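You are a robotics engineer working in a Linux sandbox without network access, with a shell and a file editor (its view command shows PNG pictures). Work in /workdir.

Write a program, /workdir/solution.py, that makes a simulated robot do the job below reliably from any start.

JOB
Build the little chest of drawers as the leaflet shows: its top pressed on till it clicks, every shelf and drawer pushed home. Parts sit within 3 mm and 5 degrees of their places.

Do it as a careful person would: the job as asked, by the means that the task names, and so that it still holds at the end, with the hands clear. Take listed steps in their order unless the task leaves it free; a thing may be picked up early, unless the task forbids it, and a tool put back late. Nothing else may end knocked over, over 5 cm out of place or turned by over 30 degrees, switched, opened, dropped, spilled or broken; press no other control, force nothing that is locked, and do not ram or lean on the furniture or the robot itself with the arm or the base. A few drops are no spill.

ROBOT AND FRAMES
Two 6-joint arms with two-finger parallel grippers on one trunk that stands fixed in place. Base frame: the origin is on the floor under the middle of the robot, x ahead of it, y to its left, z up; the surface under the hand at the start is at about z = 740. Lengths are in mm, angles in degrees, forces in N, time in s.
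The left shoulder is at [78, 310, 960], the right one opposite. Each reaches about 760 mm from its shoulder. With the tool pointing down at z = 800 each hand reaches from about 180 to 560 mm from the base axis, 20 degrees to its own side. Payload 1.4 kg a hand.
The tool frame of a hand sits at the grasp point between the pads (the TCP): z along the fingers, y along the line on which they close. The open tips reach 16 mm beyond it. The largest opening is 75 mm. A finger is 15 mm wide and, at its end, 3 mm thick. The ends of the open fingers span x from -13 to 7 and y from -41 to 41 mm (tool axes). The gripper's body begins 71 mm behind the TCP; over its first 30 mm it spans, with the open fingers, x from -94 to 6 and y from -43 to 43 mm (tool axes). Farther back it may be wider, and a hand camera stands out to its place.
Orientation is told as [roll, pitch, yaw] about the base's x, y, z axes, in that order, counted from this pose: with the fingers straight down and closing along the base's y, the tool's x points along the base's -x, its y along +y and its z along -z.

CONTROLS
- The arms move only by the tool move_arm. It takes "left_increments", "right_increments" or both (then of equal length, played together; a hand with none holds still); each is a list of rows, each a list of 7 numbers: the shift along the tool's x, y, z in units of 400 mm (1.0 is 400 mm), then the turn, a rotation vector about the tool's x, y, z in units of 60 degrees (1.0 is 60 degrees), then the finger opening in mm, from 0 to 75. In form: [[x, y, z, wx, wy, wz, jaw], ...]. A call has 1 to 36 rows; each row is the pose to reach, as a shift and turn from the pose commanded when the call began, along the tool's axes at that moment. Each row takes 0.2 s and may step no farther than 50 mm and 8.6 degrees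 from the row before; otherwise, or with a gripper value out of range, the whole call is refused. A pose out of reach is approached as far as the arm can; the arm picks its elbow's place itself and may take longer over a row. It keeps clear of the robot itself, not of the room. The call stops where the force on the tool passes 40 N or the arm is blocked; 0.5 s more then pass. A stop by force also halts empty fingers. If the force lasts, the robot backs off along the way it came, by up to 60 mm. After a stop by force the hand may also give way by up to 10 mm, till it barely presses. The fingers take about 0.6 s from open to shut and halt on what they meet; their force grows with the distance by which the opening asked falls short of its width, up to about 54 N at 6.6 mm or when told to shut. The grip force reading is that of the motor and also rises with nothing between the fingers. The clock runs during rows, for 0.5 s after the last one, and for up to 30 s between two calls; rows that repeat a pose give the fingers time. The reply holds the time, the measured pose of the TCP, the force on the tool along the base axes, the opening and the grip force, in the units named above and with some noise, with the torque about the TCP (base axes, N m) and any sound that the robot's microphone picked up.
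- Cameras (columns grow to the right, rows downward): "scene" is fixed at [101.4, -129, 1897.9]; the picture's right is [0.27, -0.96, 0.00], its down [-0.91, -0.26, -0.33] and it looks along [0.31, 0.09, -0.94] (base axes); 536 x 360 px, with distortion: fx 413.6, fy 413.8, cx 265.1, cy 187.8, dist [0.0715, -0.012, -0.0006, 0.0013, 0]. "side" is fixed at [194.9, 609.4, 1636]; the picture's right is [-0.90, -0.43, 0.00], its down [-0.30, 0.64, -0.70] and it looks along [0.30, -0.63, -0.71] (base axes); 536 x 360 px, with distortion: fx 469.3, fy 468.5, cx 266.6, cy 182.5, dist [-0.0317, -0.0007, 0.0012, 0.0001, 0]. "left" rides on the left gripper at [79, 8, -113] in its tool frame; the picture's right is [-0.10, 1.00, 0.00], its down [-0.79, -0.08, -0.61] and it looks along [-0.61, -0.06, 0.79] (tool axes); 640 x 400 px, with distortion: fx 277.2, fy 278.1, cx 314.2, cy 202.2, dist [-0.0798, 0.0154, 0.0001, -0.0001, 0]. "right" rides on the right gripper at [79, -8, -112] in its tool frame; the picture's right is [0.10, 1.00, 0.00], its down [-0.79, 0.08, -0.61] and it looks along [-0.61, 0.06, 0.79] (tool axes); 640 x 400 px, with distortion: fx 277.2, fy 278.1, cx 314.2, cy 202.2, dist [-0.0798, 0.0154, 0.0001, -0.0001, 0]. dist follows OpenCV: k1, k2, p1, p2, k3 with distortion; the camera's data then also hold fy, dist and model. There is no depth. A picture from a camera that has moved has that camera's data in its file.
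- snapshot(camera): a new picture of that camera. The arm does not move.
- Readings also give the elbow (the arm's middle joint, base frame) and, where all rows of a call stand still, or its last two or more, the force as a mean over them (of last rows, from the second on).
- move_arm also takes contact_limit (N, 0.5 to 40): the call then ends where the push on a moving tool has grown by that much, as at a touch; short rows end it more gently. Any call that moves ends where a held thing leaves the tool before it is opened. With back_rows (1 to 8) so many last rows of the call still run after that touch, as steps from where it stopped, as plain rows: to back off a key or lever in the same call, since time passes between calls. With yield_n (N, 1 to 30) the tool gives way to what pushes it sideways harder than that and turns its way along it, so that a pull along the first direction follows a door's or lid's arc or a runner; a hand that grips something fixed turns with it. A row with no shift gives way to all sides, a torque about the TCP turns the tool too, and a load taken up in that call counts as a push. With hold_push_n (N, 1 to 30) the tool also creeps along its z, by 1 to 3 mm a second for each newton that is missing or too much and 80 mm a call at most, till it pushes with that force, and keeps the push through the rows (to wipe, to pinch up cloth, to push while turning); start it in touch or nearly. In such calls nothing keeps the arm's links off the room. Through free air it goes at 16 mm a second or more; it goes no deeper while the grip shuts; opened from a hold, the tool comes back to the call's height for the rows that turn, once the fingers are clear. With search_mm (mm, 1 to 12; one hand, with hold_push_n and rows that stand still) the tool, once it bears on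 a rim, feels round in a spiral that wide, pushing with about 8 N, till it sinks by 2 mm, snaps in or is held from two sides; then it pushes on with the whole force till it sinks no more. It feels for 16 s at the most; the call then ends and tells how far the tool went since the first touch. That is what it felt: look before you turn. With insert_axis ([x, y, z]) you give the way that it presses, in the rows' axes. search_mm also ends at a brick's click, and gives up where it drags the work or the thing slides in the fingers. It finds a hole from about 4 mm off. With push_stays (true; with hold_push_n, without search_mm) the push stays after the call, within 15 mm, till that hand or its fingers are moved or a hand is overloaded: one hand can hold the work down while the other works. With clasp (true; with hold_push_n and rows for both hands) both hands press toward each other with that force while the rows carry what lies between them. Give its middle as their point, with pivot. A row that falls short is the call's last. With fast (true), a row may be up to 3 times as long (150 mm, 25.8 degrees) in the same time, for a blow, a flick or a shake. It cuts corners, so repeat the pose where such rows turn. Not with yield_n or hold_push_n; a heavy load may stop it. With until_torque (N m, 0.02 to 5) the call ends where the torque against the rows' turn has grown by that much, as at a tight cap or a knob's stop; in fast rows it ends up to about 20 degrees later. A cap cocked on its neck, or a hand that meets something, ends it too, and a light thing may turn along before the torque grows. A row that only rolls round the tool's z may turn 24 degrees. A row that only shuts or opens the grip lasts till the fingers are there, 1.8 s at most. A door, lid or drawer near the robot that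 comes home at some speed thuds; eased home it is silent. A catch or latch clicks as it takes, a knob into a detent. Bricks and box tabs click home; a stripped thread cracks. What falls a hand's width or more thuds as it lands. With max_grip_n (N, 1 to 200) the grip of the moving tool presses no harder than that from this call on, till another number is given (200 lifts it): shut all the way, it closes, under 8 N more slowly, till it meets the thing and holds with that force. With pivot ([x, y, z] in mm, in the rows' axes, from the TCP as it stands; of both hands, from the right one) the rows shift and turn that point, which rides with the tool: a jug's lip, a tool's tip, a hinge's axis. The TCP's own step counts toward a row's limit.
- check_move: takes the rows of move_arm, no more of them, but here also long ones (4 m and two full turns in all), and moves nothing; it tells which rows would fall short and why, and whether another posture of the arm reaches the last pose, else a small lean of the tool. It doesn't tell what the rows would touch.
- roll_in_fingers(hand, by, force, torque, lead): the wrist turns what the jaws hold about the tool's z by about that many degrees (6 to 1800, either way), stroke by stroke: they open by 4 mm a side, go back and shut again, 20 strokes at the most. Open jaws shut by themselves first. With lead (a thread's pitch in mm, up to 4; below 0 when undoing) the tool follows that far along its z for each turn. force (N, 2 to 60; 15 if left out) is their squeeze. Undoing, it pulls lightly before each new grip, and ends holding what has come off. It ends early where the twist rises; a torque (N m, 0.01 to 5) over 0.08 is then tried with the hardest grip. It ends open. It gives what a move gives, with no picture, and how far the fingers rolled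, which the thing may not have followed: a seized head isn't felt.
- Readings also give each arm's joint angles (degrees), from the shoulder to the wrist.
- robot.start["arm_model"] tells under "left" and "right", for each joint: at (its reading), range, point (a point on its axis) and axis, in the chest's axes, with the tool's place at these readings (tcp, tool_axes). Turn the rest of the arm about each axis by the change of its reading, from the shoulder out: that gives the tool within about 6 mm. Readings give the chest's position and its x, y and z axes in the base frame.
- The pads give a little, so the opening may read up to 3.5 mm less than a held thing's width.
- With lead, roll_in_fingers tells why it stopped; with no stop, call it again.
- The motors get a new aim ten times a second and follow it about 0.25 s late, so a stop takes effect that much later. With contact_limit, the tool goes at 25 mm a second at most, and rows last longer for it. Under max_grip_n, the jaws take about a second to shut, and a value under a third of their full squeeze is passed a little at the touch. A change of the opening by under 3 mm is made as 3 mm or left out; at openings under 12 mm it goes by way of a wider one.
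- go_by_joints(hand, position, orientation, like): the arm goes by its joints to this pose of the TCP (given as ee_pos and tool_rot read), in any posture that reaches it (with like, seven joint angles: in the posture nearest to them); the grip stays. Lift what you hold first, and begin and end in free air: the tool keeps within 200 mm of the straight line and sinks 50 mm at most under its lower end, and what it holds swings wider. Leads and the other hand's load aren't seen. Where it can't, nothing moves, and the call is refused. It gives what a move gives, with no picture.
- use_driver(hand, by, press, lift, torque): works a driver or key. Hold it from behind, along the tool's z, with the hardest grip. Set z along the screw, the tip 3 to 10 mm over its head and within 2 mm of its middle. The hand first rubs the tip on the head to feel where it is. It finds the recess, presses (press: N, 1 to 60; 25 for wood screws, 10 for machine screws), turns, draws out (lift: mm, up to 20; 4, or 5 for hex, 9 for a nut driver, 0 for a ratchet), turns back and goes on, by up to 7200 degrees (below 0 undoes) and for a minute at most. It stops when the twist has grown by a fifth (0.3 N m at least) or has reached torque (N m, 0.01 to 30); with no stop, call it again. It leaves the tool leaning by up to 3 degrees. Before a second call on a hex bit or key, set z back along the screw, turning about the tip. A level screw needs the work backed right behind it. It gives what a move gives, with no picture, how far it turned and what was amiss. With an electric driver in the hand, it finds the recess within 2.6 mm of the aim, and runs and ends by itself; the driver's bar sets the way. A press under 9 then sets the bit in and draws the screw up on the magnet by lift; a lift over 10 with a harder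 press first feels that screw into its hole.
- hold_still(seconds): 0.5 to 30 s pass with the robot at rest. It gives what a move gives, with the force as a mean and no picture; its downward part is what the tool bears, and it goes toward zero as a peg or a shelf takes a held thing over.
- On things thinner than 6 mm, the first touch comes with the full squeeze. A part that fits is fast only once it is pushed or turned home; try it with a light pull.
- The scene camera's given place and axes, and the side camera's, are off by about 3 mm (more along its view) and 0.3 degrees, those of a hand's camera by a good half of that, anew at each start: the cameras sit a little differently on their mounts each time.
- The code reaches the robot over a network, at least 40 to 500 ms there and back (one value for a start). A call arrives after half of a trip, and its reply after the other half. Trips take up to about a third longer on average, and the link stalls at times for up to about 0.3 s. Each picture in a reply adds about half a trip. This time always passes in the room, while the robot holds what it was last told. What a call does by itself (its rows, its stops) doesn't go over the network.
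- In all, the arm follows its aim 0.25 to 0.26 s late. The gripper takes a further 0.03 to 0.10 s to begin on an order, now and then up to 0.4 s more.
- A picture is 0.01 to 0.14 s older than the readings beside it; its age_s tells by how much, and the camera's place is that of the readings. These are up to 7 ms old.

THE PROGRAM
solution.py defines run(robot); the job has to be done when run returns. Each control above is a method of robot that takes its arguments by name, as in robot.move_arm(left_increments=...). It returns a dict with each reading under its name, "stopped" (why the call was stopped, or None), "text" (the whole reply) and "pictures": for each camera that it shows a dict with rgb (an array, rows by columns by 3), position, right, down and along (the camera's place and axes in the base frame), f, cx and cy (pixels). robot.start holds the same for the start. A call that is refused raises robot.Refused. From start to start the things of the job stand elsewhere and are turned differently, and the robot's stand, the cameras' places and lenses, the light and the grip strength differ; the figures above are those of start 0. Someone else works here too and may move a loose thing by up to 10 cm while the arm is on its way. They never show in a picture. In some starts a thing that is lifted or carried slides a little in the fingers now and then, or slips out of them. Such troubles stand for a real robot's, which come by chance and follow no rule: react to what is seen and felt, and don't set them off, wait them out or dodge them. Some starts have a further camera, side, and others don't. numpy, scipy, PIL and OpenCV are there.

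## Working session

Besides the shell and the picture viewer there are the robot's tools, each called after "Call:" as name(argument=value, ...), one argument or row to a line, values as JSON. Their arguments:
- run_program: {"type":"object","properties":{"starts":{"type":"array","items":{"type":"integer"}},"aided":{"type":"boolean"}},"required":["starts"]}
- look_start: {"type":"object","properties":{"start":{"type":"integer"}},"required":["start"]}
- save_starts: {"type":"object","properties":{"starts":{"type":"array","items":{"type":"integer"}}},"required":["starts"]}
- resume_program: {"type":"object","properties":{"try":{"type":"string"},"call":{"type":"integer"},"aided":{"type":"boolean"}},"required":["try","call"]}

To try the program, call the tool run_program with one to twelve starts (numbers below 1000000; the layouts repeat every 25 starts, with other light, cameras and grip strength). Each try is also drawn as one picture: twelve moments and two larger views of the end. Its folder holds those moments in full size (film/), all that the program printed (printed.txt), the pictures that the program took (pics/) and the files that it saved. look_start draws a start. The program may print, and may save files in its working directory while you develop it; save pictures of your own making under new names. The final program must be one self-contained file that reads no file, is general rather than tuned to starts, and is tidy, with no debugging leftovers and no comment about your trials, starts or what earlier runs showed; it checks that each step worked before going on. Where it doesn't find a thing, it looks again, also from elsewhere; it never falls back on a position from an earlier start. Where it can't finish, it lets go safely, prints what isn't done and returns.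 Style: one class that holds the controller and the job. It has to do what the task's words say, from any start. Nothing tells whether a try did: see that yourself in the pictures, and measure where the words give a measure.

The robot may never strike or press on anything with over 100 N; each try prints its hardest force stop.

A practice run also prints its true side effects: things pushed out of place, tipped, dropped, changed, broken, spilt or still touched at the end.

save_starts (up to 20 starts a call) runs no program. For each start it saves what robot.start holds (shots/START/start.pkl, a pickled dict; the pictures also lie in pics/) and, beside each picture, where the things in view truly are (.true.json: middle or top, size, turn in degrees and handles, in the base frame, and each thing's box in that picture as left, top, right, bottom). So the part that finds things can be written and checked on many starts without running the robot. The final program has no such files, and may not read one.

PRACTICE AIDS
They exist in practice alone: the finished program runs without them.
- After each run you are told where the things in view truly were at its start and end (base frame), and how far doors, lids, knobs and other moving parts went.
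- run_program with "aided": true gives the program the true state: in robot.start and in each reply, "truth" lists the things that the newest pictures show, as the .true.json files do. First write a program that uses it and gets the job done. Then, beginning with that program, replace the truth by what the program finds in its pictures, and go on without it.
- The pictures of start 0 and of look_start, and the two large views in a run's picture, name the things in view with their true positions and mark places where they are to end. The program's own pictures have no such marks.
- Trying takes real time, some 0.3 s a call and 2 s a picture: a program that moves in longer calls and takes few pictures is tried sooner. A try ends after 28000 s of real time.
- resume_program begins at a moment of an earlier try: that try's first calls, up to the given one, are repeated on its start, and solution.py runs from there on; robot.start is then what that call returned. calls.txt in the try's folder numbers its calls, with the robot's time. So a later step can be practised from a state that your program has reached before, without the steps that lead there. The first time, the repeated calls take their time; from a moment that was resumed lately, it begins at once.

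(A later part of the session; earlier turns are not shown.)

```bash
cd /workdir && cat s/e_paths* s/f_hands*
```

```text
    # ------------------------------------------------------------ free paths

    def other(self, arm):
        return self.right if arm is self.left else self.left

    def moving_points(self, arm, jaw=None):
        """Points of the hand and of what it holds, in the tool's frame."""
        points = hand_points(arm.gap if jaw is None else jaw)
        if arm.load:
            points = np.vstack([points, apply(arm.load.local, SKINS[arm.load.kind])])
        return points

    def room(self, world, ignore=(), give=0, most=40):
        """For each row of points, how near it comes to the room and to the parts as last seen.

        The table and the board count as so many mm farther off as give says.
        """
        nearest = np.minimum(world[..., 2] - (BOARD_TOP - 9) + give, most)
        skipped = [*ignore, self.left.load, self.right.load]
        solids = [(thing.shape, self.place(thing), give * (thing is self.board))
                  for thing in self.things if not any(thing is other for other in skipped)]
        for shape, frame, extra in solids + [(SURROUNDINGS, self.board.local, 0)] * self.board.known:
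            local = apply(inv(frame), world)
            close = ((local > shape.low - most) & (local < shape.high + most)).all(-1)
            nearest[close] = np.minimum(nearest[close], outside(shape, local[close]) + extra)
        return nearest.min(1)

    def clearance(self, points, tools, ignore=(), give=0):
        """For each tool pose, the room around these points of the tool."""
        if len(tools) > 60:
            return np.concatenate([self.clearance(points, half, ignore, give) for half in np.array_split(tools, 2)])
        return self.room(np.einsum("nij,pj->npi", tools[:, :3, :3], points) + tools[:, None, :3, 3], ignore, give)

    def wrist_gap(self, arm, joints):
        """For each row of joint angles, the room around the wrist's motors."""
        return self.room(apply(base_error(arm), forward(arm, joints)[1][:, 3:5]), most=80) - 40

    def arm_balls(self, arm, joints):
        """Centres of balls of about 45 mm radius that cover an arm from its elbow on, and its load."""
        tools, points, _ = forward(arm, joints)
        hand = np.array([[-44, 0, -160], [-65, 0, -100], [-15, 0, -100], [55, 0, -112], [-20, 0, -35], [-55, 0, -60.]])
        if arm.load:
            corners = apply(arm.load.local, box(*np.c_[arm.load.shape.low, arm.load.shape.high].ravel()))
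            hand = np.vstack([hand, (corners + load_middle(arm)) / 2])
        hand = np.einsum("...ij,pj->...pi", tools[..., :3, :3], hand) + tools[..., None, :3, 3]
        links = [points[..., 2, :] * (1 - s) + points[..., 3, :] * s for s in (0, .25, .5, .75, 1)] + [points[..., 4, :]]
        return np.concatenate([np.stack(links, -2), hand], -2)

    def arm_gap(self, arm, joints):
        """For each row of joint angles, the gap to the other arm."""
        theirs = self.arm_balls(self.other(arm), self.other(arm).joints)
        return np.linalg.norm(self.arm_balls(arm, joints)[:, :, None] - theirs, axis=-1).min((1, 2)) - 90

    def raised(self, arm, tool, rise):
        """The pose lifted, and drawn toward the shoulder as far as it must be to stay in reach."""
        inward = unit(arm.lines[0, :2, 0] - tool[:2, 3])
        options = [at(*way * inward, rise) @ tool @ at(pitch=-lean) for lean in (0, 15) for way in range(0, 200, 20)]
        return options[np.argmax(np.minimum(self.reach_margin(arm, options), 2))]

    def freedom(self, arm, joints, points):
        """For each row of joint angles, the tool's place and its room to all that it might hit."""
        tools = base_error(arm) @ forward(arm, joints + joint_errors(arm, joints[len(joints) // 2]))[0]
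        return tools[:, :3, 3], np.min([self.clearance(points, tools), self.wrist_gap(arm, joints),
                                        self.arm_gap(arm, joints), body_gap(arm, joints) + 15], 0)

    def route(self, arm, goal, points):
        """The corners of a short free way through joint space, from a road map that is checked as needed."""
        lifted = [self.raised(arm, tool, rise) for tool in (self.tool(arm), goal) for rise in (30, 70, 120, 180, 250)]
        nodes = np.vstack([arm.joints, self.solve(arm, [goal])[0], self.solve(arm, lifted)[0]])
        detours = nodes[0] + self.random.random((150, 1)) * (nodes[1] - nodes[0])
        detours = np.clip(detours + self.random.normal((0, -20, 0, 0, 0, 0), 20, (150, 6)) * DEG, *arm.limits * .97)
        places, free = self.freedom(arm, detours, points)
        nodes = np.vstack([nodes, detours[(free > 35) & (places[:, 2] < 1150) & (places[:, 0] > 170)][:40]])
        ends, end_rooms = map(np.concatenate, zip(*[self.freedom(arm, nodes[k:k + 1], points) for k in (0, 1)]))
        lengths = np.linalg.norm((nodes[:, None] - nodes) * (1, 1, 1, .6, .6, .4), axis=2) + .1
        rooms = np.full(lengths.shape, np.inf)
        for margin in (25, 14, 6):
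            while True:
                before = dijkstra(lengths * (rooms >= margin), indices=0, return_predecessors=True)[1]
                chain = [1]
                while chain[0] > 0:
                    chain.insert(0, before[chain[0]])
                if chain[0] < 0:
                    break
                unchecked = [(a, b) for a, b in zip(chain, chain[1:]) if rooms[a, b] == np.inf]
                if not unchecked:
                    return nodes[chain]
                a, b = unchecked[0]
                places, free = self.freedom(arm, np.linspace(nodes[a], nodes[b], int(lengths[a, b] * 30) + 2), points)
                needed = (end_rooms - 3 + .08 * np.linalg.norm(places[:, None] - ends, axis=2)).min(1)
                rooms[a, b] = rooms[b, a] = np.where(free < needed, free, 40).min()
        raise RuntimeError(f"the {arm.hand} arm finds no free way")

    def travel(self, arm, goal, jaw=None):
        """Goes by the joints to a pose, around whatever is in the way."""
        if self.reach_margin(arm, [goal])[0] < -5:
            raise RuntimeError(f"a pose is out of the {arm.hand} arm's reach")
        self.get_in_step(arm)
        corners, path = self.route(arm, goal, self.moving_points(arm, max(arm.gap, jaw or 0))), []
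        for a, b in zip(corners, corners[1:]):
            path += [a + (b - a) * share for share in eased(int(np.abs(b - a).max() / (4.5 * DEG)) + 1)]
        arm.jaw, arm.haven = arm.jaw if jaw is None else float(jaw), None
        self.follow(arm, path + path[-1:])
        if apart(self.tool(arm), goal)[0] > 30:
            raise RuntimeError(f"something holds the {arm.hand} arm up")
        arm.haven = goal
        self.get_in_step(arm)

    def park(self, arm):
        goal = tool_at(170, arm.side * 460, 1010, arm.side * 20, 5)
        if not arm.load and apart(self.tool(arm), goal)[0] > 40:
            self.travel(arm, goal)

    def survey(self):
        """Finds the parts, then shows them to each hand's camera from several sides to learn the arms' errors."""
        for arm in self.arms:
            self.park(arm)
        self.find_board()
        for arm in self.arms:
            trusted = 0
            for spot in TOURS[arm.hand]:
                goal = self.board.local @ tool_at(*spot)
                if self.reach_margin(arm, [goal])[0] > 3:
                    self.travel(arm, goal)
                    view = self.look(arm)
                    trusted += view.trusted
                    if view.trusted and trusted > 2:
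                        self.search_all(view)
            self.park(arm)
            if trusted < 3:
                raise RuntimeError(f"the {arm.hand} hand's camera does not make out the parts")

    # ------------------------------------------------------------ finding

    def merit(self, arm, tools, points, room, ignore=(), give=0):
        """Up to 15: how easily the arm reaches each pose while these points of the tool keep their room."""
        tools = np.array(tools)
        merits = np.minimum(self.reach_margin(arm, tools), 15)
        open_ones = merits > 0
        merits[open_ones] = np.minimum(merits[open_ones], 15 * self.clearance(points, tools[open_ones], ignore, give) / room)
        return merits

    def choose(self, merits):
        """The first option that serves well enough; after a mishap the best one, and after more any good one."""
        chance = self.random.uniform(.5 if self.mishaps > 1 else 1, 1, len(merits))
        return np.argmax(np.minimum(merits, 15 if self.mishaps else 8) * chance)

    def watch(self, arm, frame, yaws, leans=(42, 32, 22), distances=(290, 350)):
        """Looks at a frame's origin from the first of these sides that suits, if any does, and gives the view."""
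        tools = np.array([frame @ tool_at(0, 0, 0, yaw, lean) @ at(*-(EYE + distance * GAZE))
                          for yaw, lean, distance in product(yaws, leans, distances)])
        merits = np.minimum(self.merit(arm, tools, hand_points(75), 30), self.arm_gap(arm, self.solve(arm, tools)[0]) / 3)
        if merits.max() > 3 and not arm.load:
            self.travel(arm, tools[np.minimum(merits, 8).argmax()], 75)
            return self.look(arm)
        return None

    def look_down_on(self, arm, thing):
        self.park(self.other(arm))
        self.watch(arm, at(*apply(self.place(thing), middle(thing.kind))), np.multiply((-20, 10, -50, 40), arm.side),
                   (20, 5, 35), (210, 260, 310))

    def scan(self):
        """Looks for the lost things with the fixed camera."""
        for arm in self.arms:
            self.park(arm)
        view = self.snapshot("scene")
        self.fit(view, self.tracked())
        self.search_all(view)
        return view

    def hunt(self, thing):
        """Looks from several sides around the place where a thing was last known, and finds it in any pose."""
        last, fallen = thing.local, thing.fallen
        centre = apply(last, middle(thing.kind))[:2] + self.random.normal(0, 15 * self.mishaps, 2)
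        views, looker = [self.with_clues(self.scan(), thing)], None
        for arm in self.arms:
            self.park(self.other(arm))
            for yaws in ((30, 15, 45), (-75, -90, -60), (-20, -35, -5)):
                view = self.watch(arm, at(*centre, BOARD_TOP + 20), np.multiply(yaws, arm.side), (15, 0, 30), (250, 300))
                if view and view.trusted and not thing.known and not self.search(view, thing):
                    views, looker = views + [self.with_clues(view, thing)], arm
            if len(views) > 3 or thing.known:
                break
        if not looker or thing.known:
            return
        thing.fallen = False
        self.put(thing, None, self.fallen_pose(thing, views, centre), 2, 2)
        self.look_down_on(looker, thing)
        if thing.support < .4:
            thing.known, thing.fallen, thing.local = False, fallen, last

    def locate(self, thing):
        """Looks for a lost thing with the fixed camera, around its last place, and then all over the board."""
        if not (thing.known or thing.fallen):
            self.scan()
        if not thing.known and seen_before(thing) and len(self.family(thing)) == 1:
            self.hunt(thing)
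        for arm in (self.right, self.left):
            for spot in TOURS[arm.hand]:
                goal = self.board.local @ tool_at(*spot)
                if not (thing.known or thing.fallen or arm.load) and self.merit(arm, [goal], hand_points(75), 40)[0] > 8:
                    self.park(self.other(arm))
                    self.travel(arm, goal)
                    self.search_all(self.look(arm))
        if not thing.known:
            raise RuntimeError(f"the {thing.kind} is not to be found")

    def face(self, thing, yaw):
        """Of the ways to regard a symmetric thing, takes one that is right side up and near a heading."""
        self.locate(thing)
        centre = at(*middle(thing.kind))
        ways = thing.local @ centre @ FLIPS[:4 if thing.kind in ("shelf", "back") else 2] @ inv(centre)
        best = np.argmax(2 * ways[:, 2, 2] + ways[:, :3, 0] @ at(yaw=yaw)[:3, 0])
        if best and not thing.parent:
            self.put(thing, None, ways[best], 1, 1)

    # ------------------------------------------------------------ taking and leaving

    def grip_merits(self, arm, thing, choices, frame, targets=()):
        """How well each grip serves for taking a thing at a pose and for bringing it to its targets."""
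        tools, merits = np.array([grip.tool for grip in choices]), np.full(len(choices), 15.)
        skipped = self.family(self.board)[1:] if thing.parent is self.board else [thing]
        but_top = [other for other in self.things if other is not self.top or other is thing or not other.parent]
        for opening, way in product({grip.opening for grip in choices}, (0, 45)):
            these = np.array([grip.opening == opening for grip in choices]) & (merits > 0)
            if these.any():
                poses, points = backed_off(thing.kind, frame @ tools[these], way), hand_points(opening)
                merits[these] = np.min([merits[these], self.merit(arm, poses, points, 6, skipped, 5),
                                        3 + self.clearance(points, poses, but_top, 40) / 3], 0)
        for target in targets:
            merits = np.minimum(merits, self.reach_margin(arm, target @ tools))
        return np.minimum(merits, 15 * np.array([grip.worth for grip in choices]))

    def confirm(self, arm, thing):
        """Looks whether a thing is still where it was."""
        before = self.place(thing)
        self.look(arm)
        if not thing.known or max(apart(before, self.place(thing))) > 15:
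            thing.fallen = not thing.known and self.mishaps > 0
            raise RuntimeError(f"the {thing.kind} is not where it was")

    @staticmethod
    def check_grip(thing, before, leeway=(10, 7)):
        if holder(thing) and (np.array(apart(before, thing.local)) > leeway).any():
            raise RuntimeError(f"the {thing.kind} has slid in the fingers")

    def square(self, arm):
        """The pads centre what hangs freely between them and turn it square; in their plane it stays as it is."""
        error = inv(arm.grip) @ inv(self.place(arm.load)) @ self.tool(arm)
        squared = twisted(np.r_[error[:3, 3], rotvec(error[:3, :3])] * (1, 0, 1, 0, 1, 0))
        self.put(arm.load, arm, inv(arm.grip @ squared), .6, .4)
        self.let_move(arm.load, 1.1, 1.2)

    def grasp(self, arm, thing, grip):
        """Closes the fingers on a thing."""
        self.park(self.other(arm))
        self.travel(arm, backed_off(thing.kind, self.place(thing) @ grip.tool, 60), grip.opening)
        self.confirm(arm, thing)
        self.work_with(arm, np.zeros(3))
        self.settle(arm, backed_off(thing.kind, self.place(thing) @ grip.tool, 32), 2.5, 1)
        self.confirm(arm, thing)
        self.settle(arm, self.place(thing) @ grip.tool, 1.8, 2)
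        self.set_jaw(arm, 0, 6)
        if abs(arm.gap + 1 - grip.width) > 3.5 or arm.gap < 1.2:
            self.set_jaw(arm, grip.opening)
< truncated lines 267-317 >
...       spare = spare[self.clearance(SKINS[thing.kind], at(z=4) @ spare, give=5) > 8]
        frames = np.concatenate([stages, spare])
        tools = frames @ inv(thing.local)
        merits = np.minimum(*[self.merit(arm, at(z=rise) @ tools, hand_points(arm.opening), 6, racked, 5) for rise in (3, 25)])
        return frames, np.minimum(merits, 10) * np.r_[worths, np.full(len(spare), .1)]

    def lay_aside(self, arm, least=0):
        """Sets the held thing down on the best place in reach, and tells whether there was one of that merit."""
        frames, merits = self.resting_places(arm)
        if merits.max(initial=0) > least:
            self.park(self.other(arm))
            self.set_down(arm, frames[self.choose(np.where(merits > least, merits / 1.25, 0))])
        elif not least:
            raise RuntimeError(f"there is no room to lay the {arm.load.kind} down")
        return not arm.load

    def pick_up(self, thing):
        """Lifts a thing with either hand, by a grip with which it can be staged or passed on if there is one."""
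        hand, fitting = FITTING_GRIPS[thing.kind]
        stages, worths = self.free_stages(thing)
        options = []
        for choices in (MOVING_GRIPS.get(thing.kind), all_grips(thing.kind)):
            for arm in self.arms * bool(choices):
                merits = np.minimum(self.grip_merits(arm, thing, choices, self.place(thing)), 10)
                for number in np.argsort(-merits, kind="stable")[:min((merits > 0).sum(), 60)]:
                    grip, future = choices[number], [2]
                    if thing.kind not in FACE_HEIGHT:
                        future += [10 * (arm.hand != hand and hands_apart(grip.tool, grip.opening, fitting[0]) > 2)]
                    elif len(stages):
                        future += list(np.minimum(self.reach_margin(arm, at(z=15) @ stages @ grip.tool), 10) * worths)
                    options.append((min(merits[number], max(future)) + .05 * merits[number], arm, grip))
            if max([option[0] for option in options], default=0) > 3 and self.mishaps < 3:
                break
        if not options:
            for arm in self.arms:
                self.look_down_on(arm, thing)
            raise RuntimeError(f"no hand can get at the {thing.kind}")
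        _, arm, grip = options[self.choose(np.array([option[0] for option in options]) * .75)]
        self.lift(arm, thing, grip)

    def hand_over(self, giver):
        """Passes the held thing to the other hand, by a grip that is as near as may be to the one for fitting it."""
        thing, taker, held = giver.load, self.other(giver), inv(giver.load.local)
        hand, fitting = FITTING_GRIPS[thing.kind]
        choices = [grip for grip in fitting * (taker.hand == hand) if hands_apart(held, giver.opening, grip) > 2]
        if not choices:
            spare = [grip for grip in all_grips(thing.kind) if hands_apart(held, giver.opening, grip) > 4]
            worths = [grip.worth + (hands_apart(grip.tool, grip.opening, fitting[0]) > 3) * (thing.kind not in FACE_HEIGHT)
                      + .3 * self.random.random() for grip in spare]
            choices = [spare[number] for number in np.argsort(worths)[::-1][:8]]
        frames = jostled(np.array([at(330, 0, 890)] * 1500), 25, 150, self.random) @ at(*-middle(thing.kind))
        frames[0] = at(330, 0, 870)
        giving = self.merit(giver, frames @ held, self.moving_points(giver), 40)
        frames, giving = frames[giving > 3], giving[giving > 3]
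        if not (choices and len(frames)):
            raise RuntimeError(f"the {thing.kind} cannot be passed on")
        theirs, merits = self.arm_balls(giver, self.solve(giver, frames @ held)[0])[:, None, :6], []
        for grip in choices:
            ours = self.arm_balls(taker, self.solve(taker, frames @ grip.tool)[0])[:, :6, None]
            merits.append(np.min([giving, (np.linalg.norm(ours - theirs, axis=-1).min((1, 2)) - 90) / 3,
                                  *[self.merit(taker, frames @ grip.tool @ at(z=-way), PALM_SKIN[::4], 40) for way in (0, 60)],
                                  self.reach_margin(giver, frames @ held @ at(z=-70)) + 3], 0))
        number, best = np.divmod(self.choose(np.ravel(merits)), len(frames))
        if merits[number][best] < 1:
            raise RuntimeError(f"the {thing.kind} cannot be passed on")
        self.park(taker)
        self.travel(giver, frames[best] @ held)
        grip = thing.local
        self.watch(taker, at(*apply(self.place(thing), middle(thing.kind)), heading(self.tool(giver))),
                   (90, -90, 70, -70, 110, -110, 50, -50, 130, -130), (50, 35, 15))
        self.check_grip(thing, grip)
        self.grasp(taker, thing, choices[number])
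        giver.load = None
        self.set_jaw(giver, min(giver.opening + 10, 75))
        self.move(giver, self.tool(giver) @ at(z=-70))
        self.look(giver)

    def free_hands(self, thing):
        """Lays down whatever else the hands hold, and the thing too if it is not known how it hangs."""
        for arm in self.arms:
            if arm.load and not (arm.load is thing and thing.known):
                self.lay_aside(arm)

    def serves(self, arm, choices, targets):
        """Whether the hand holds its load by about one of these grips, and has the reach and room for its targets."""
        tool = inv(arm.load.local)
        distance, angle = min((apart(tool, grip.tool) for grip in choices), key=sum)
        tools = np.array(targets) @ tool
        roomy = self.clearance(hand_points(arm.opening), tools).min() > 4 or (distance < 8 and angle < 8)
        return distance < 70 and angle < 32 and roomy and self.reach_margin(arm, tools).min() > 0

    def obtain(self, thing, targets):
        """Gets a part into the hand that fits it, by a grip that serves for that, and gives that arm."""
        hand, choices = FITTING_GRIPS[thing.kind]
        arm, stale = self.arms[HANDS.index(hand)], self.mishaps in (2, 4)
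        self.free_hands(thing)
        for _ in range(9):
            if arm.load and not stale and self.serves(arm, choices, targets):
                return arm
            stale = False
            if holder(thing):
                if not (thing.kind in FACE_HEIGHT and self.lay_aside(holder(thing), 2)):
                    self.hand_over(holder(thing))
                continue
            self.locate(thing)
            if thing.kind in FACING:
                self.face(thing, FACING[thing.kind])
            merits = self.grip_merits(arm, thing, choices, self.place(thing), targets)
            if merits.max() > 3:
                self.lift(arm, thing, choices[self.choose(merits)])
            else:
                self.pick_up(thing)
        raise RuntimeError(f"the {thing.kind} cannot be gripped for fitting")

    # ------------------------------------------------------------ fitting

    def chest(self):
        if not self.plinth.known:
            raise RuntimeError("the chest is not where it was")
        return self.plinth.local

    def offset(self, thing, seat, point=(0, 0, 0)):
        """How far a point of a thing is from its place, along the axes of its seat in the chest."""
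        return apply(inv(self.chest() @ seat) @ self.place(thing), point) - point

    def look_both(self, arm, thing):
        """Looks with both hands, and gives the share of a thing's edges that fit."""
        marks, grip = [], thing.local
        for looker in (arm, self.other(arm)):
            self.look(looker)
            marks.append((thing.shown, thing.shown * thing.support))
        self.check_grip(thing, grip, (25, 20))
        shown, fitting = np.sum(marks, 0)
        return (fitting + 3) / (shown + 6)

    def feed(self, arm, seat, stops, sway=(0, 0, 0, 0), force=(0, 0, 0), grip=None):
        """Leads a thing, trembling and swaying, through stops: a pose in its seat's frame and the rows to it.

        The grip is the tool's pose as seen from the thing; it is needed for one that is only pushed.
        """
        last, frames = stops[0][0], []
        for stop, rows in stops:
            frames += [between(last, stop, k / rows) for k in range(1, rows + 1)]
            last = stop
        waves = np.sin(np.outer(np.arange(len(frames)), 2 * np.pi / np.array([5, 7, 5, 12]))) * sway
        frames = [at(*wave) @ frame for wave, frame in zip(waves, frames)] + frames[-1:] * 3
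        path = self.joint_path(arm, self.chest() @ seat @ np.array(frames) @ (inv(arm.load.local) if grip is None else grip))
        self.follow(arm, path, np.r_[np.full(len(waves), 2.1), 1.4, .9, 0],
                    np.outer(np.r_[np.linspace(0, 1, len(waves)), 1, .5, 0], force))
        self.let_move(self.plinth, .7, .4)
        if arm.load and not arm.load.guided:
            self.let_move(arm.load, .7, 1)

    def align(self, arm, seat, tip, within):
        """Brings the tip of the held thing to its place at a seat, going by the cameras."""
        for attempt in range(5):
            self.settle(arm, self.chest() @ seat @ inv(arm.load.local), np.min(within), 2 if attempt else 1)
            self.look_both(arm, arm.load)
            if np.linalg.norm(self.offset(arm.load, seat, tip) / within) < 1:
                break

    def try_entry(self, arm, seat, plan, scatter):
        """Lines the held thing up, feeds it in and tells whether it went."""
        aim = seat @ at(*np.cross(plan.way, self.random.normal(0, scatter, 3)) + 1.5 * scatter * plan.way)
        self.align(arm, aim @ plan.stops[0][0], plan.tips[0], plan.within)
        self.feed(arm, aim, plan.stops, plan.sway)
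        self.look_both(arm, arm.load)
        return (np.abs(self.offset(arm.load, seat @ plan.goal, plan.tips)) < plan.fits).all()

    def feed_on(self, arm, seat, plan):
        """Feeds the held thing deeper, as far as the hand has room, and tells whether it followed."""
        stops = np.array([at(*plan.way * way) @ plan.goal for way in np.arange(0, -plan.way @ plan.goal[:3, 3], 3)])
        room = self.clearance(hand_points(arm.opening), self.chest() @ seat @ stops @ inv(arm.load.local))
        count = max((np.minimum.accumulate(room) > 5).sum(), 1)
        arm.load.guided = True
        self.feed(arm, seat, [(plan.goal, 1), (stops[count - 1], count)], plan.wiggle)
        self.look_both(arm, arm.load)
        return self.offset(arm.load, seat @ stops[count - 1], plan.tips[0]) @ plan.way > -8

    def withdraw(self, arm, seat, plan):
        """Draws the held thing straight out of its seat."""
        depth, clear = self.offset(arm.load, seat) @ plan.way, plan.stops[0][0][:3, 3] @ plan.way - 3
        rows = int(abs(depth - clear) / 5) + 4
        arm.load.guided = False
        self.feed(arm, seat, [(at(*plan.way * depth), 1), (at(*plan.way * clear), rows)])
        self.square(arm)

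    def insert(self, arm, seat, plan, watched, yaws):
        """Brings the held thing into its seat while the other hand watches a point of the chest."""
        thing = arm.load
        self.park(self.other(arm))
        grip = thing.local
        self.travel(arm, self.chest() @ seat @ at(*plan.standoff) @ plan.stops[0][0] @ inv(grip))
        self.look(arm)
        self.watch(self.other(arm), self.chest() @ at(*watched), yaws)
        self.check_grip(thing, grip)
        self.work_with(arm, apply(thing.local, plan.tips[0]), self.chest()[:3, :3] @ plan.way)
        for attempt in range(6):
            if self.try_entry(arm, seat, plan, min(.3 * attempt, 1)) and (not plan.wiggle or self.feed_on(arm, seat, plan)):
                return
            self.withdraw(arm, seat, plan)
        raise RuntimeError(f"the {thing.kind} does not go in")

    def verify(self, arm, thing, seat, tolerance):
        """Looks whether a part that was let go has come to sit in its place."""
        results = []
        for local in (seat, thing.local):
            self.put(thing, self.plinth, local, (1.2, 1.2, 2), 1)
            results.append((self.look_both(arm, thing), self.belief()))
            if results[-1][0] > .55:
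                break
        support, belief = max(results, key=lambda result: result[0])
        self.restore(belief)
        if support < .3:
            self.put(thing, None, self.place(thing), 3, 3)
            self.look_both(arm, thing)
        if support < .3 or (np.abs(self.offset(thing, seat, thing.shape.corners)) > tolerance).any():
            raise RuntimeError(f"the {thing.kind} does not sit in its place")
        self.put(thing, self.plinth, seat, .4, .3)

    def press(self, arm, force):
        """Builds up a force where the hand stands, and eases it off again. The arm's guard may end this early."""
        shares = np.r_[np.linspace(0, 1, int(np.linalg.norm(force) / 3) + 3), 1, 1]
        try:
            self.follow(arm, [arm.joints] * len(shares), np.ones(len(shares)), np.outer(shares, force))
            self.follow(arm, [arm.joints] * len(shares), np.zeros(len(shares)), np.outer(shares[::-1], force))
        except RuntimeError:
            if not arm.load:
                raise

    def touched_depth(self, arm, thing, seat):
        """Where a shelf or drawer is if the fingertips touch its front, counted from its seat."""
        edge = apply(inv(self.chest() @ seat) @ self.tool(arm), FINGER_EDGE)
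        return edge[(edge[:, 2] > 0) & (edge[:, 2] < thing.shape.high[2]), 0].max(initial=-200) + thing.shape.high[0]

    def push_home(self, thing, seat):
        """Pushes with the fingertips in short, rising strokes: pressed down, the part would jam and shove the chest."""
        arm, tool, depth = self.left, pusher(thing.kind, seat), self.offset(thing, seat)[0]
        self.travel(arm, self.chest() @ seat @ at(depth - 28) @ tool, 32)
        self.work_with(arm, np.zeros(3), self.chest()[:3, 0])
        self.look(arm)
        self.settle(arm, self.chest() @ seat @ at(depth - 9, 0, -1) @ tool, 2, 2)
        rise = 0
        for _ in range(14):
            before, aim = depth, depth + 20 if depth < -16 else 6
            self.feed(arm, seat, [(inv(self.chest() @ seat) @ self.tool(arm) @ inv(tool), 1), (at(depth - 6, 0, -1), 5),
                                  (at(aim, 0, 1.5 + rise - depth / 16), 9)], grip=tool)
            self.put(thing, self.plinth, seat @ at(max(depth, self.touched_depth(arm, thing, seat))), (1.5, .6, .6), .5)
            self.let_move(self.plinth, 1, .5)
            self.look(self.right)
            depth = max(depth, self.touched_depth(arm, thing, seat))
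            if aim == 6 and depth > (.5 if depth > before + 1 else -2):
                break
            rise = min(rise + 3, 6) if depth < before + 6 and aim < 6 else 0
        self.put(thing, self.plinth, seat @ at(min(depth, 1)), (1, .4, .4), .3)
        self.move(arm, self.chest() @ seat @ at(min(depth, 0) - 45) @ tool, step=20)
        self.let_move(self.plinth, 1.5, .7)
        if self.look_both(arm, thing) < .25 or depth < -2:
            raise RuntimeError(f"the {thing.kind} is not home")
```

```bash
cd /workdir && sed -n '/def grasp/,/def resting_places/p' s/f_hands.py | tail -n +10 ; sed -n '/def resting_places/,/def lay_aside/p' s/f_hands.py; cat s/g_job.py
```

```text
        self.set_jaw(arm, 0, 6)
        if abs(arm.gap + 1 - grip.width) > 3.5 or arm.gap < 1.2:
            self.set_jaw(arm, grip.opening)
            self.let_move(thing, 3, 3)
            raise RuntimeError(f"the fingers missed the {thing.kind}")
        arm.load, arm.grip, arm.opening, arm.width = thing, grip.tool, grip.opening, arm.gap
        self.square(arm)

    def carry(self, arm, *frames, **manner):
        """Moves the held thing in straight lines through these poses."""
        self.move(arm, *[frame @ inv(arm.load.local) for frame in frames], **manner)

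    def lift(self, arm, thing, grip):
        self.grasp(arm, thing, grip)
        rise, step = (35, 35) if thing.kind in FACE_HEIGHT else (45, 12)
        self.carry(arm, at(z=rise) @ self.place(thing), step=step)

    def release(self, arm, parent=None, opening=None):
        thing = arm.load
        arm.load, arm.lead = None, np.zeros(6)
        self.put(thing, parent, inv(self.place(parent)) @ self.place(thing), 1.5, 1.5)
        self.follow(arm, [arm.joints] * 2, (0, 0))
        self.set_jaw(arm, opening or arm.opening)

    def set_down(self, arm, frame):
        thing, grip = arm.load, inv(arm.load.local)
        above = at(z=6 if thing.kind in FACE_HEIGHT else 26) @ frame
        self.travel(arm, at(z=19) @ above @ grip)
        if thing.known:
            self.confirm(arm, thing)
            self.work_with(arm, np.zeros(3))
            self.settle(arm, above @ inv(thing.local), 2.5, 2)
        self.carry(arm, at(z=-3) @ frame, step=5)
        self.release(arm, opening=None if thing.known else 75)
        self.move(arm, backed_off(thing.kind, self.tool(arm), 50), step=20)
        self.look(arm)

    def free_stages(self, thing):
        """The free places for gripping a thing anew, and their worth: most where the hand that fits it gets at it."""
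        hand, choices = FITTING_GRIPS[thing.kind]
        stages = self.board.local @ np.array(STAGES[thing.kind])
        stages = stages[self.clearance(SKINS[thing.kind], stages, [thing, self.board, *self.shelves * (thing is self.top)]) > 8]
        merits = [self.grip_merits(self.arms[HANDS.index(hand)], thing, choices, stage).max() for stage in stages]
        return stages, np.where(np.array(merits) > 6, 1, .3)

    def resting_places(self, arm):
    def resting_places(self, arm):
        """The stages, and spare places for the held thing as it hangs, with their merits."""
        thing = arm.load
        stages, worths = self.free_stages(thing)
        rest = RESTS[np.argmax(RESTS[:, 2, :3] @ self.place(thing)[2, :3])]
        rest = at(z=-apply(rest, thing.shape.corners)[:, 2].min()) @ rest
        racked = [other for other in self.things if other.parent is self.board and thing.kind in RACK_SLOTS]
        spare = self.board.local @ np.array(SPARE_PLACES) @ rest
        spare = spare[self.clearance(SKINS[thing.kind], at(z=4) @ spare, give=5) > 8]
        frames = np.concatenate([stages, spare])
        tools = frames @ inv(thing.local)
        merits = np.minimum(*[self.merit(arm, at(z=rise) @ tools, hand_points(arm.opening), 6, racked, 5) for rise in (3, 25)])
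        return frames, np.minimum(merits, 10) * np.r_[worths, np.full(len(spare), .1)]

    def lay_aside(self, arm, least=0):

    # ------------------------------------------------------------ the job

    def stash_top(self):
        """Lays the top on the shelves, where the right hand reaches it. That makes room for the chest."""
        top = self.top
        self.free_hands(top)
        for _ in range(5):
            if not holder(top):
                self.face(top, -90)
                self.pick_up(top)
            if self.lay_aside(holder(top), 2):
                return
            self.hand_over(holder(top))
        raise RuntimeError("the top does not get out of the way")

    def choose_site(self):
        """A place for the chest that is clear of the other parts and that both arms can work at."""
        sites = np.array([self.board.local @ at(u, v, 0, yaw)
                          for yaw in (-45, -40, -50, -35) for u in (64, 76, 86) for v in range(150, -40, -10)])
        rim = SKINS["plinth"][SKINS["plinth"][:, 2] == PLINTH_HEIGHT]
        merits = 1.5 * self.clearance(rim, sites, [self.plinth])
        for hand, poses in WORK_POSES.items():
            for tool in poses:
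                merits = np.minimum(merits, self.reach_margin(self.arms[HANDS.index(hand)], sites @ tool))
        return sites[merits.argmax()]

    def place_plinth(self):
        arm, plinth, site = self.right, self.plinth, self.choose_site()
        if not arm.load:
            self.face(plinth, heading(site))
            merits = self.grip_merits(arm, plinth, PLINTH_GRIPS, plinth.local, [site])
            if merits.max() < 0:
                raise RuntimeError("the right hand cannot get at the plinth")
            self.grasp(arm, plinth, PLINTH_GRIPS[self.choose(merits)])
        shifted = pose(self.place(plinth)[:3, :3], site[:3, 3])
        self.carry(arm, at(z=5) @ self.place(plinth), at(z=5) @ shifted, at(z=5) @ site, step=20)
        self.carry(arm, at(z=-3) @ site)
        self.release(arm, opening=58)
        self.put(plinth, None, at(*plinth.local[:2, 3], BOARD_TOP, heading(plinth.local)), .4, .15)
        self.let_move(plinth, 2.5, 2.5)
        self.move(arm, at(z=50) @ self.tool(arm), step=20)
        self.look(arm)
        distance, angle = apart(plinth.local, site)
        if not plinth.known or distance > 12 or angle > 6:
            raise RuntimeError("the plinth did not get to its place")

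    def stand_upright(self, upright, seat):
        arm = self.obtain(upright, [self.chest() @ seat @ at(z=z) for z in (0, 60)])
        self.insert(arm, seat, UPRIGHT_ENTRY, apply(seat, (0, 0, 96)), (90, 75, 60, 105))
        for force in (2, 3, 4, 5):
            self.feed(arm, seat, [(at(-1, 0, 6), 1), (at(), 4), (at(), 6)], (1, 1, 0, 1.5), (0, 0, -force))
            self.look_both(arm, upright)
            if self.offset(upright, seat)[2] < 4:
                break
        self.release(arm, self.plinth)
        self.move(arm, self.tool(arm) @ at(z=-50), step=20)
        self.verify(arm, upright, seat, (5, 5, 3))

    def fit_back(self, back, seat):
        if back.parent is self.plinth:
            self.grasp(self.right, back, BACK_GRIPS[0])
            self.withdraw(self.right, seat, BACK_ENTRY)
        arm = self.obtain(back, [self.chest() @ seat @ at(z=22) @ BACK_ENTRY.stops[0][0]])
        arm.opening = 22
        self.insert(arm, seat, BACK_ENTRY, (61, 0, 160), (0, -15, 15, -30))
        self.release(arm, self.plinth)
        self.move(arm, self.tool(arm) @ at(z=-50), step=20)
        self.verify(arm, back, seat, (5, 5, 8))

    def fit_top(self):
        arm, top, seat = self.right, self.top, TOP_SEAT
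        if not self.clicked():
            if top.parent is self.plinth:
                self.put(top, None, self.place(top), 3, 3)
            self.obtain(top, [self.chest() @ at(z=25) @ seat])
            self.insert(arm, seat, TOP_ENTRY, (0, 0, 150), (0, -15, 15, -30))
            for force in range(18, 40, 3):
                if not self.clicked():
                    self.press(arm, (0, 0, -force))
            if not self.clicked():
                raise RuntimeError("the top does not click")
        if arm.load:
            self.release(arm, self.plinth)
            self.move(arm, self.tool(arm) @ at(z=-50), step=20)
        self.verify(arm, top, seat, 6)

    def clicked(self):
        """Whether the top has snapped on, and not popped off since."""
        return self.heard.rfind("snap") > self.heard.rfind("pop")

    def slide_in(self, thing, seat):
        """Feeds a shelf or drawer in as far as the hand has room, and pushes it home."""
        arm = self.left
        if thing.parent is not self.plinth:
            self.obtain(thing, [self.chest() @ seat @ at(x) for x in (-160, -60)])
            plan = SHELF_ENTRY if thing.kind == "shelf" else DRAWER_ENTRIES[thing.colour]
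            self.insert(arm, seat, plan, apply(seat, (-85, 0, 15)), (90, 75, 60, 105))
            self.release(arm, self.plinth)
            self.put(thing, self.plinth, seat @ at(self.offset(thing, seat)[0]), (2, .5, .6), .6)
            self.move(arm, at(*self.chest()[:3, :3] @ (-65, 0, 5)) @ self.tool(arm), step=20)
            if self.look_both(arm, thing) < .25:
                self.put(thing, None, self.place(thing), 3, 3)
                self.look_both(arm, thing)
                raise RuntimeError(f"the {thing.kind} did not stay in")
        else:
            self.watch(self.right, self.chest() @ seat @ at(-85, 0, 15), (90, 75, 60, 105))
        self.push_home(thing, seat)

    def inspect(self, seats):
        """Looks from both sides whether the shelves and drawers have stayed home, and pushes those that have not."""
        for thing, seat in seats:
            self.put(thing, self.plinth, seat, (1.1, .3, .3), .2)
        doubted = set(range(len(seats)))
        for arm, yaws in ((self.left, (-25, -15, -35, 0)), (self.right, (45, 55, 35, 65))):
            self.park(self.other(arm))
            self.watch(arm, self.chest() @ at(-60, 0, 90), yaws, (45, 35, 25), (200, 240, 280))
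            doubted &= {number for number, (thing, _) in enumerate(seats) if thing.support < .35}
        for number, (thing, seat) in enumerate(seats):
            if self.offset(thing, seat)[0] < -1.5 or (number in doubted and thing.kind == "drawer"):
                self.put(thing, self.plinth, seat @ at(-5), (2, .3, .3), .2)
                self.slide_in(thing, seat)

    def steps(self):
        """The leaflet's steps, each as a name, a method and its arguments."""
        yield "look the parts over", self.survey
        yield "lay the top aside", self.stash_top
        yield "set the plinth", self.place_plinth
        for upright, y in zip(self.uprights, (-PITCH, 0, PITCH)):
            yield f"stand the {upright.kind}", self.stand_upright, upright, at(0, y, PLINTH_HEIGHT)
        yield "slide the back down", self.fit_back, self.back, BACK_SEAT
        yield "press the top on", self.fit_top
        self.shelves.sort(key=lambda shelf: shelf.local[1, 3])
        seats = [(shelf, at(0, y, PLINTH_HEIGHT + z + .5)) for shelf, (z, y) in zip(self.shelves, product(GROOVES, (-33, 33)))]
        seats += [(drawer, at(0, y, PLINTH_HEIGHT + DRAWER_FLOORS[drawer.colour] + .4))
                  for drawer, y in zip(self.drawers, (-33, 33) * 3)]
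        for thing, seat in seats:
            yield f"slide a {thing.colour} {thing.kind} in", self.slide_in, thing, seat
        yield "check the chest", self.inspect, seats

    def recover(self):
        """Draws the hands back into free air after a mishap."""
        for arm in self.arms:
            try:
                if self.clearance(self.moving_points(arm), self.tool(arm)[None])[0] < 10:
                    self.move(arm, at(z=30) @ self.tool(arm) if arm.haven is None else arm.haven, step=20)
            except RuntimeError as trouble:
                print(f"While backing off, {trouble}.")
            self.get_in_step(arm)

    def take_stock(self):
        """Finds what has been lost from sight, so that it is not run into."""
        for arm in self.arms:
            if arm.load and not arm.load.known:
                self.lay_aside(arm)
        for thing in self.things:
            if thing.fallen or self.mishaps == 2:
                self.locate(thing)
        if not all(thing.known for thing in self.things):
            self.scan()
        self.locate(self.plinth)

    def attempt(self, name, step, *arguments):
        for self.mishaps in range(8):
            try:
                if self.board.known:
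                    self.take_stock()
                if "pop" in self.heard and not self.clicked():
                    self.fit_top()
                step(*arguments)
                return True
            except (RuntimeError, ValueError) as trouble:
                print(f"While trying to {name}, {trouble}.")
                self.recover()
        return False

    def let_go(self, arm):
        """Puts down what a hand still holds and takes the hand away."""
        if arm.load:
            self.lay_aside(arm)
        self.park(arm)

    def build(self):
        for name, *step in self.steps():
            if not self.attempt(name, *step):
                print(f"Not done: {name}, and all that follows.")
                break
        for arm in self.arms * 3:
            try:
                self.let_go(arm)
            except RuntimeError as trouble:
                print(f"While clearing the {arm.hand} hand, {trouble}.")
                self.recover()
```

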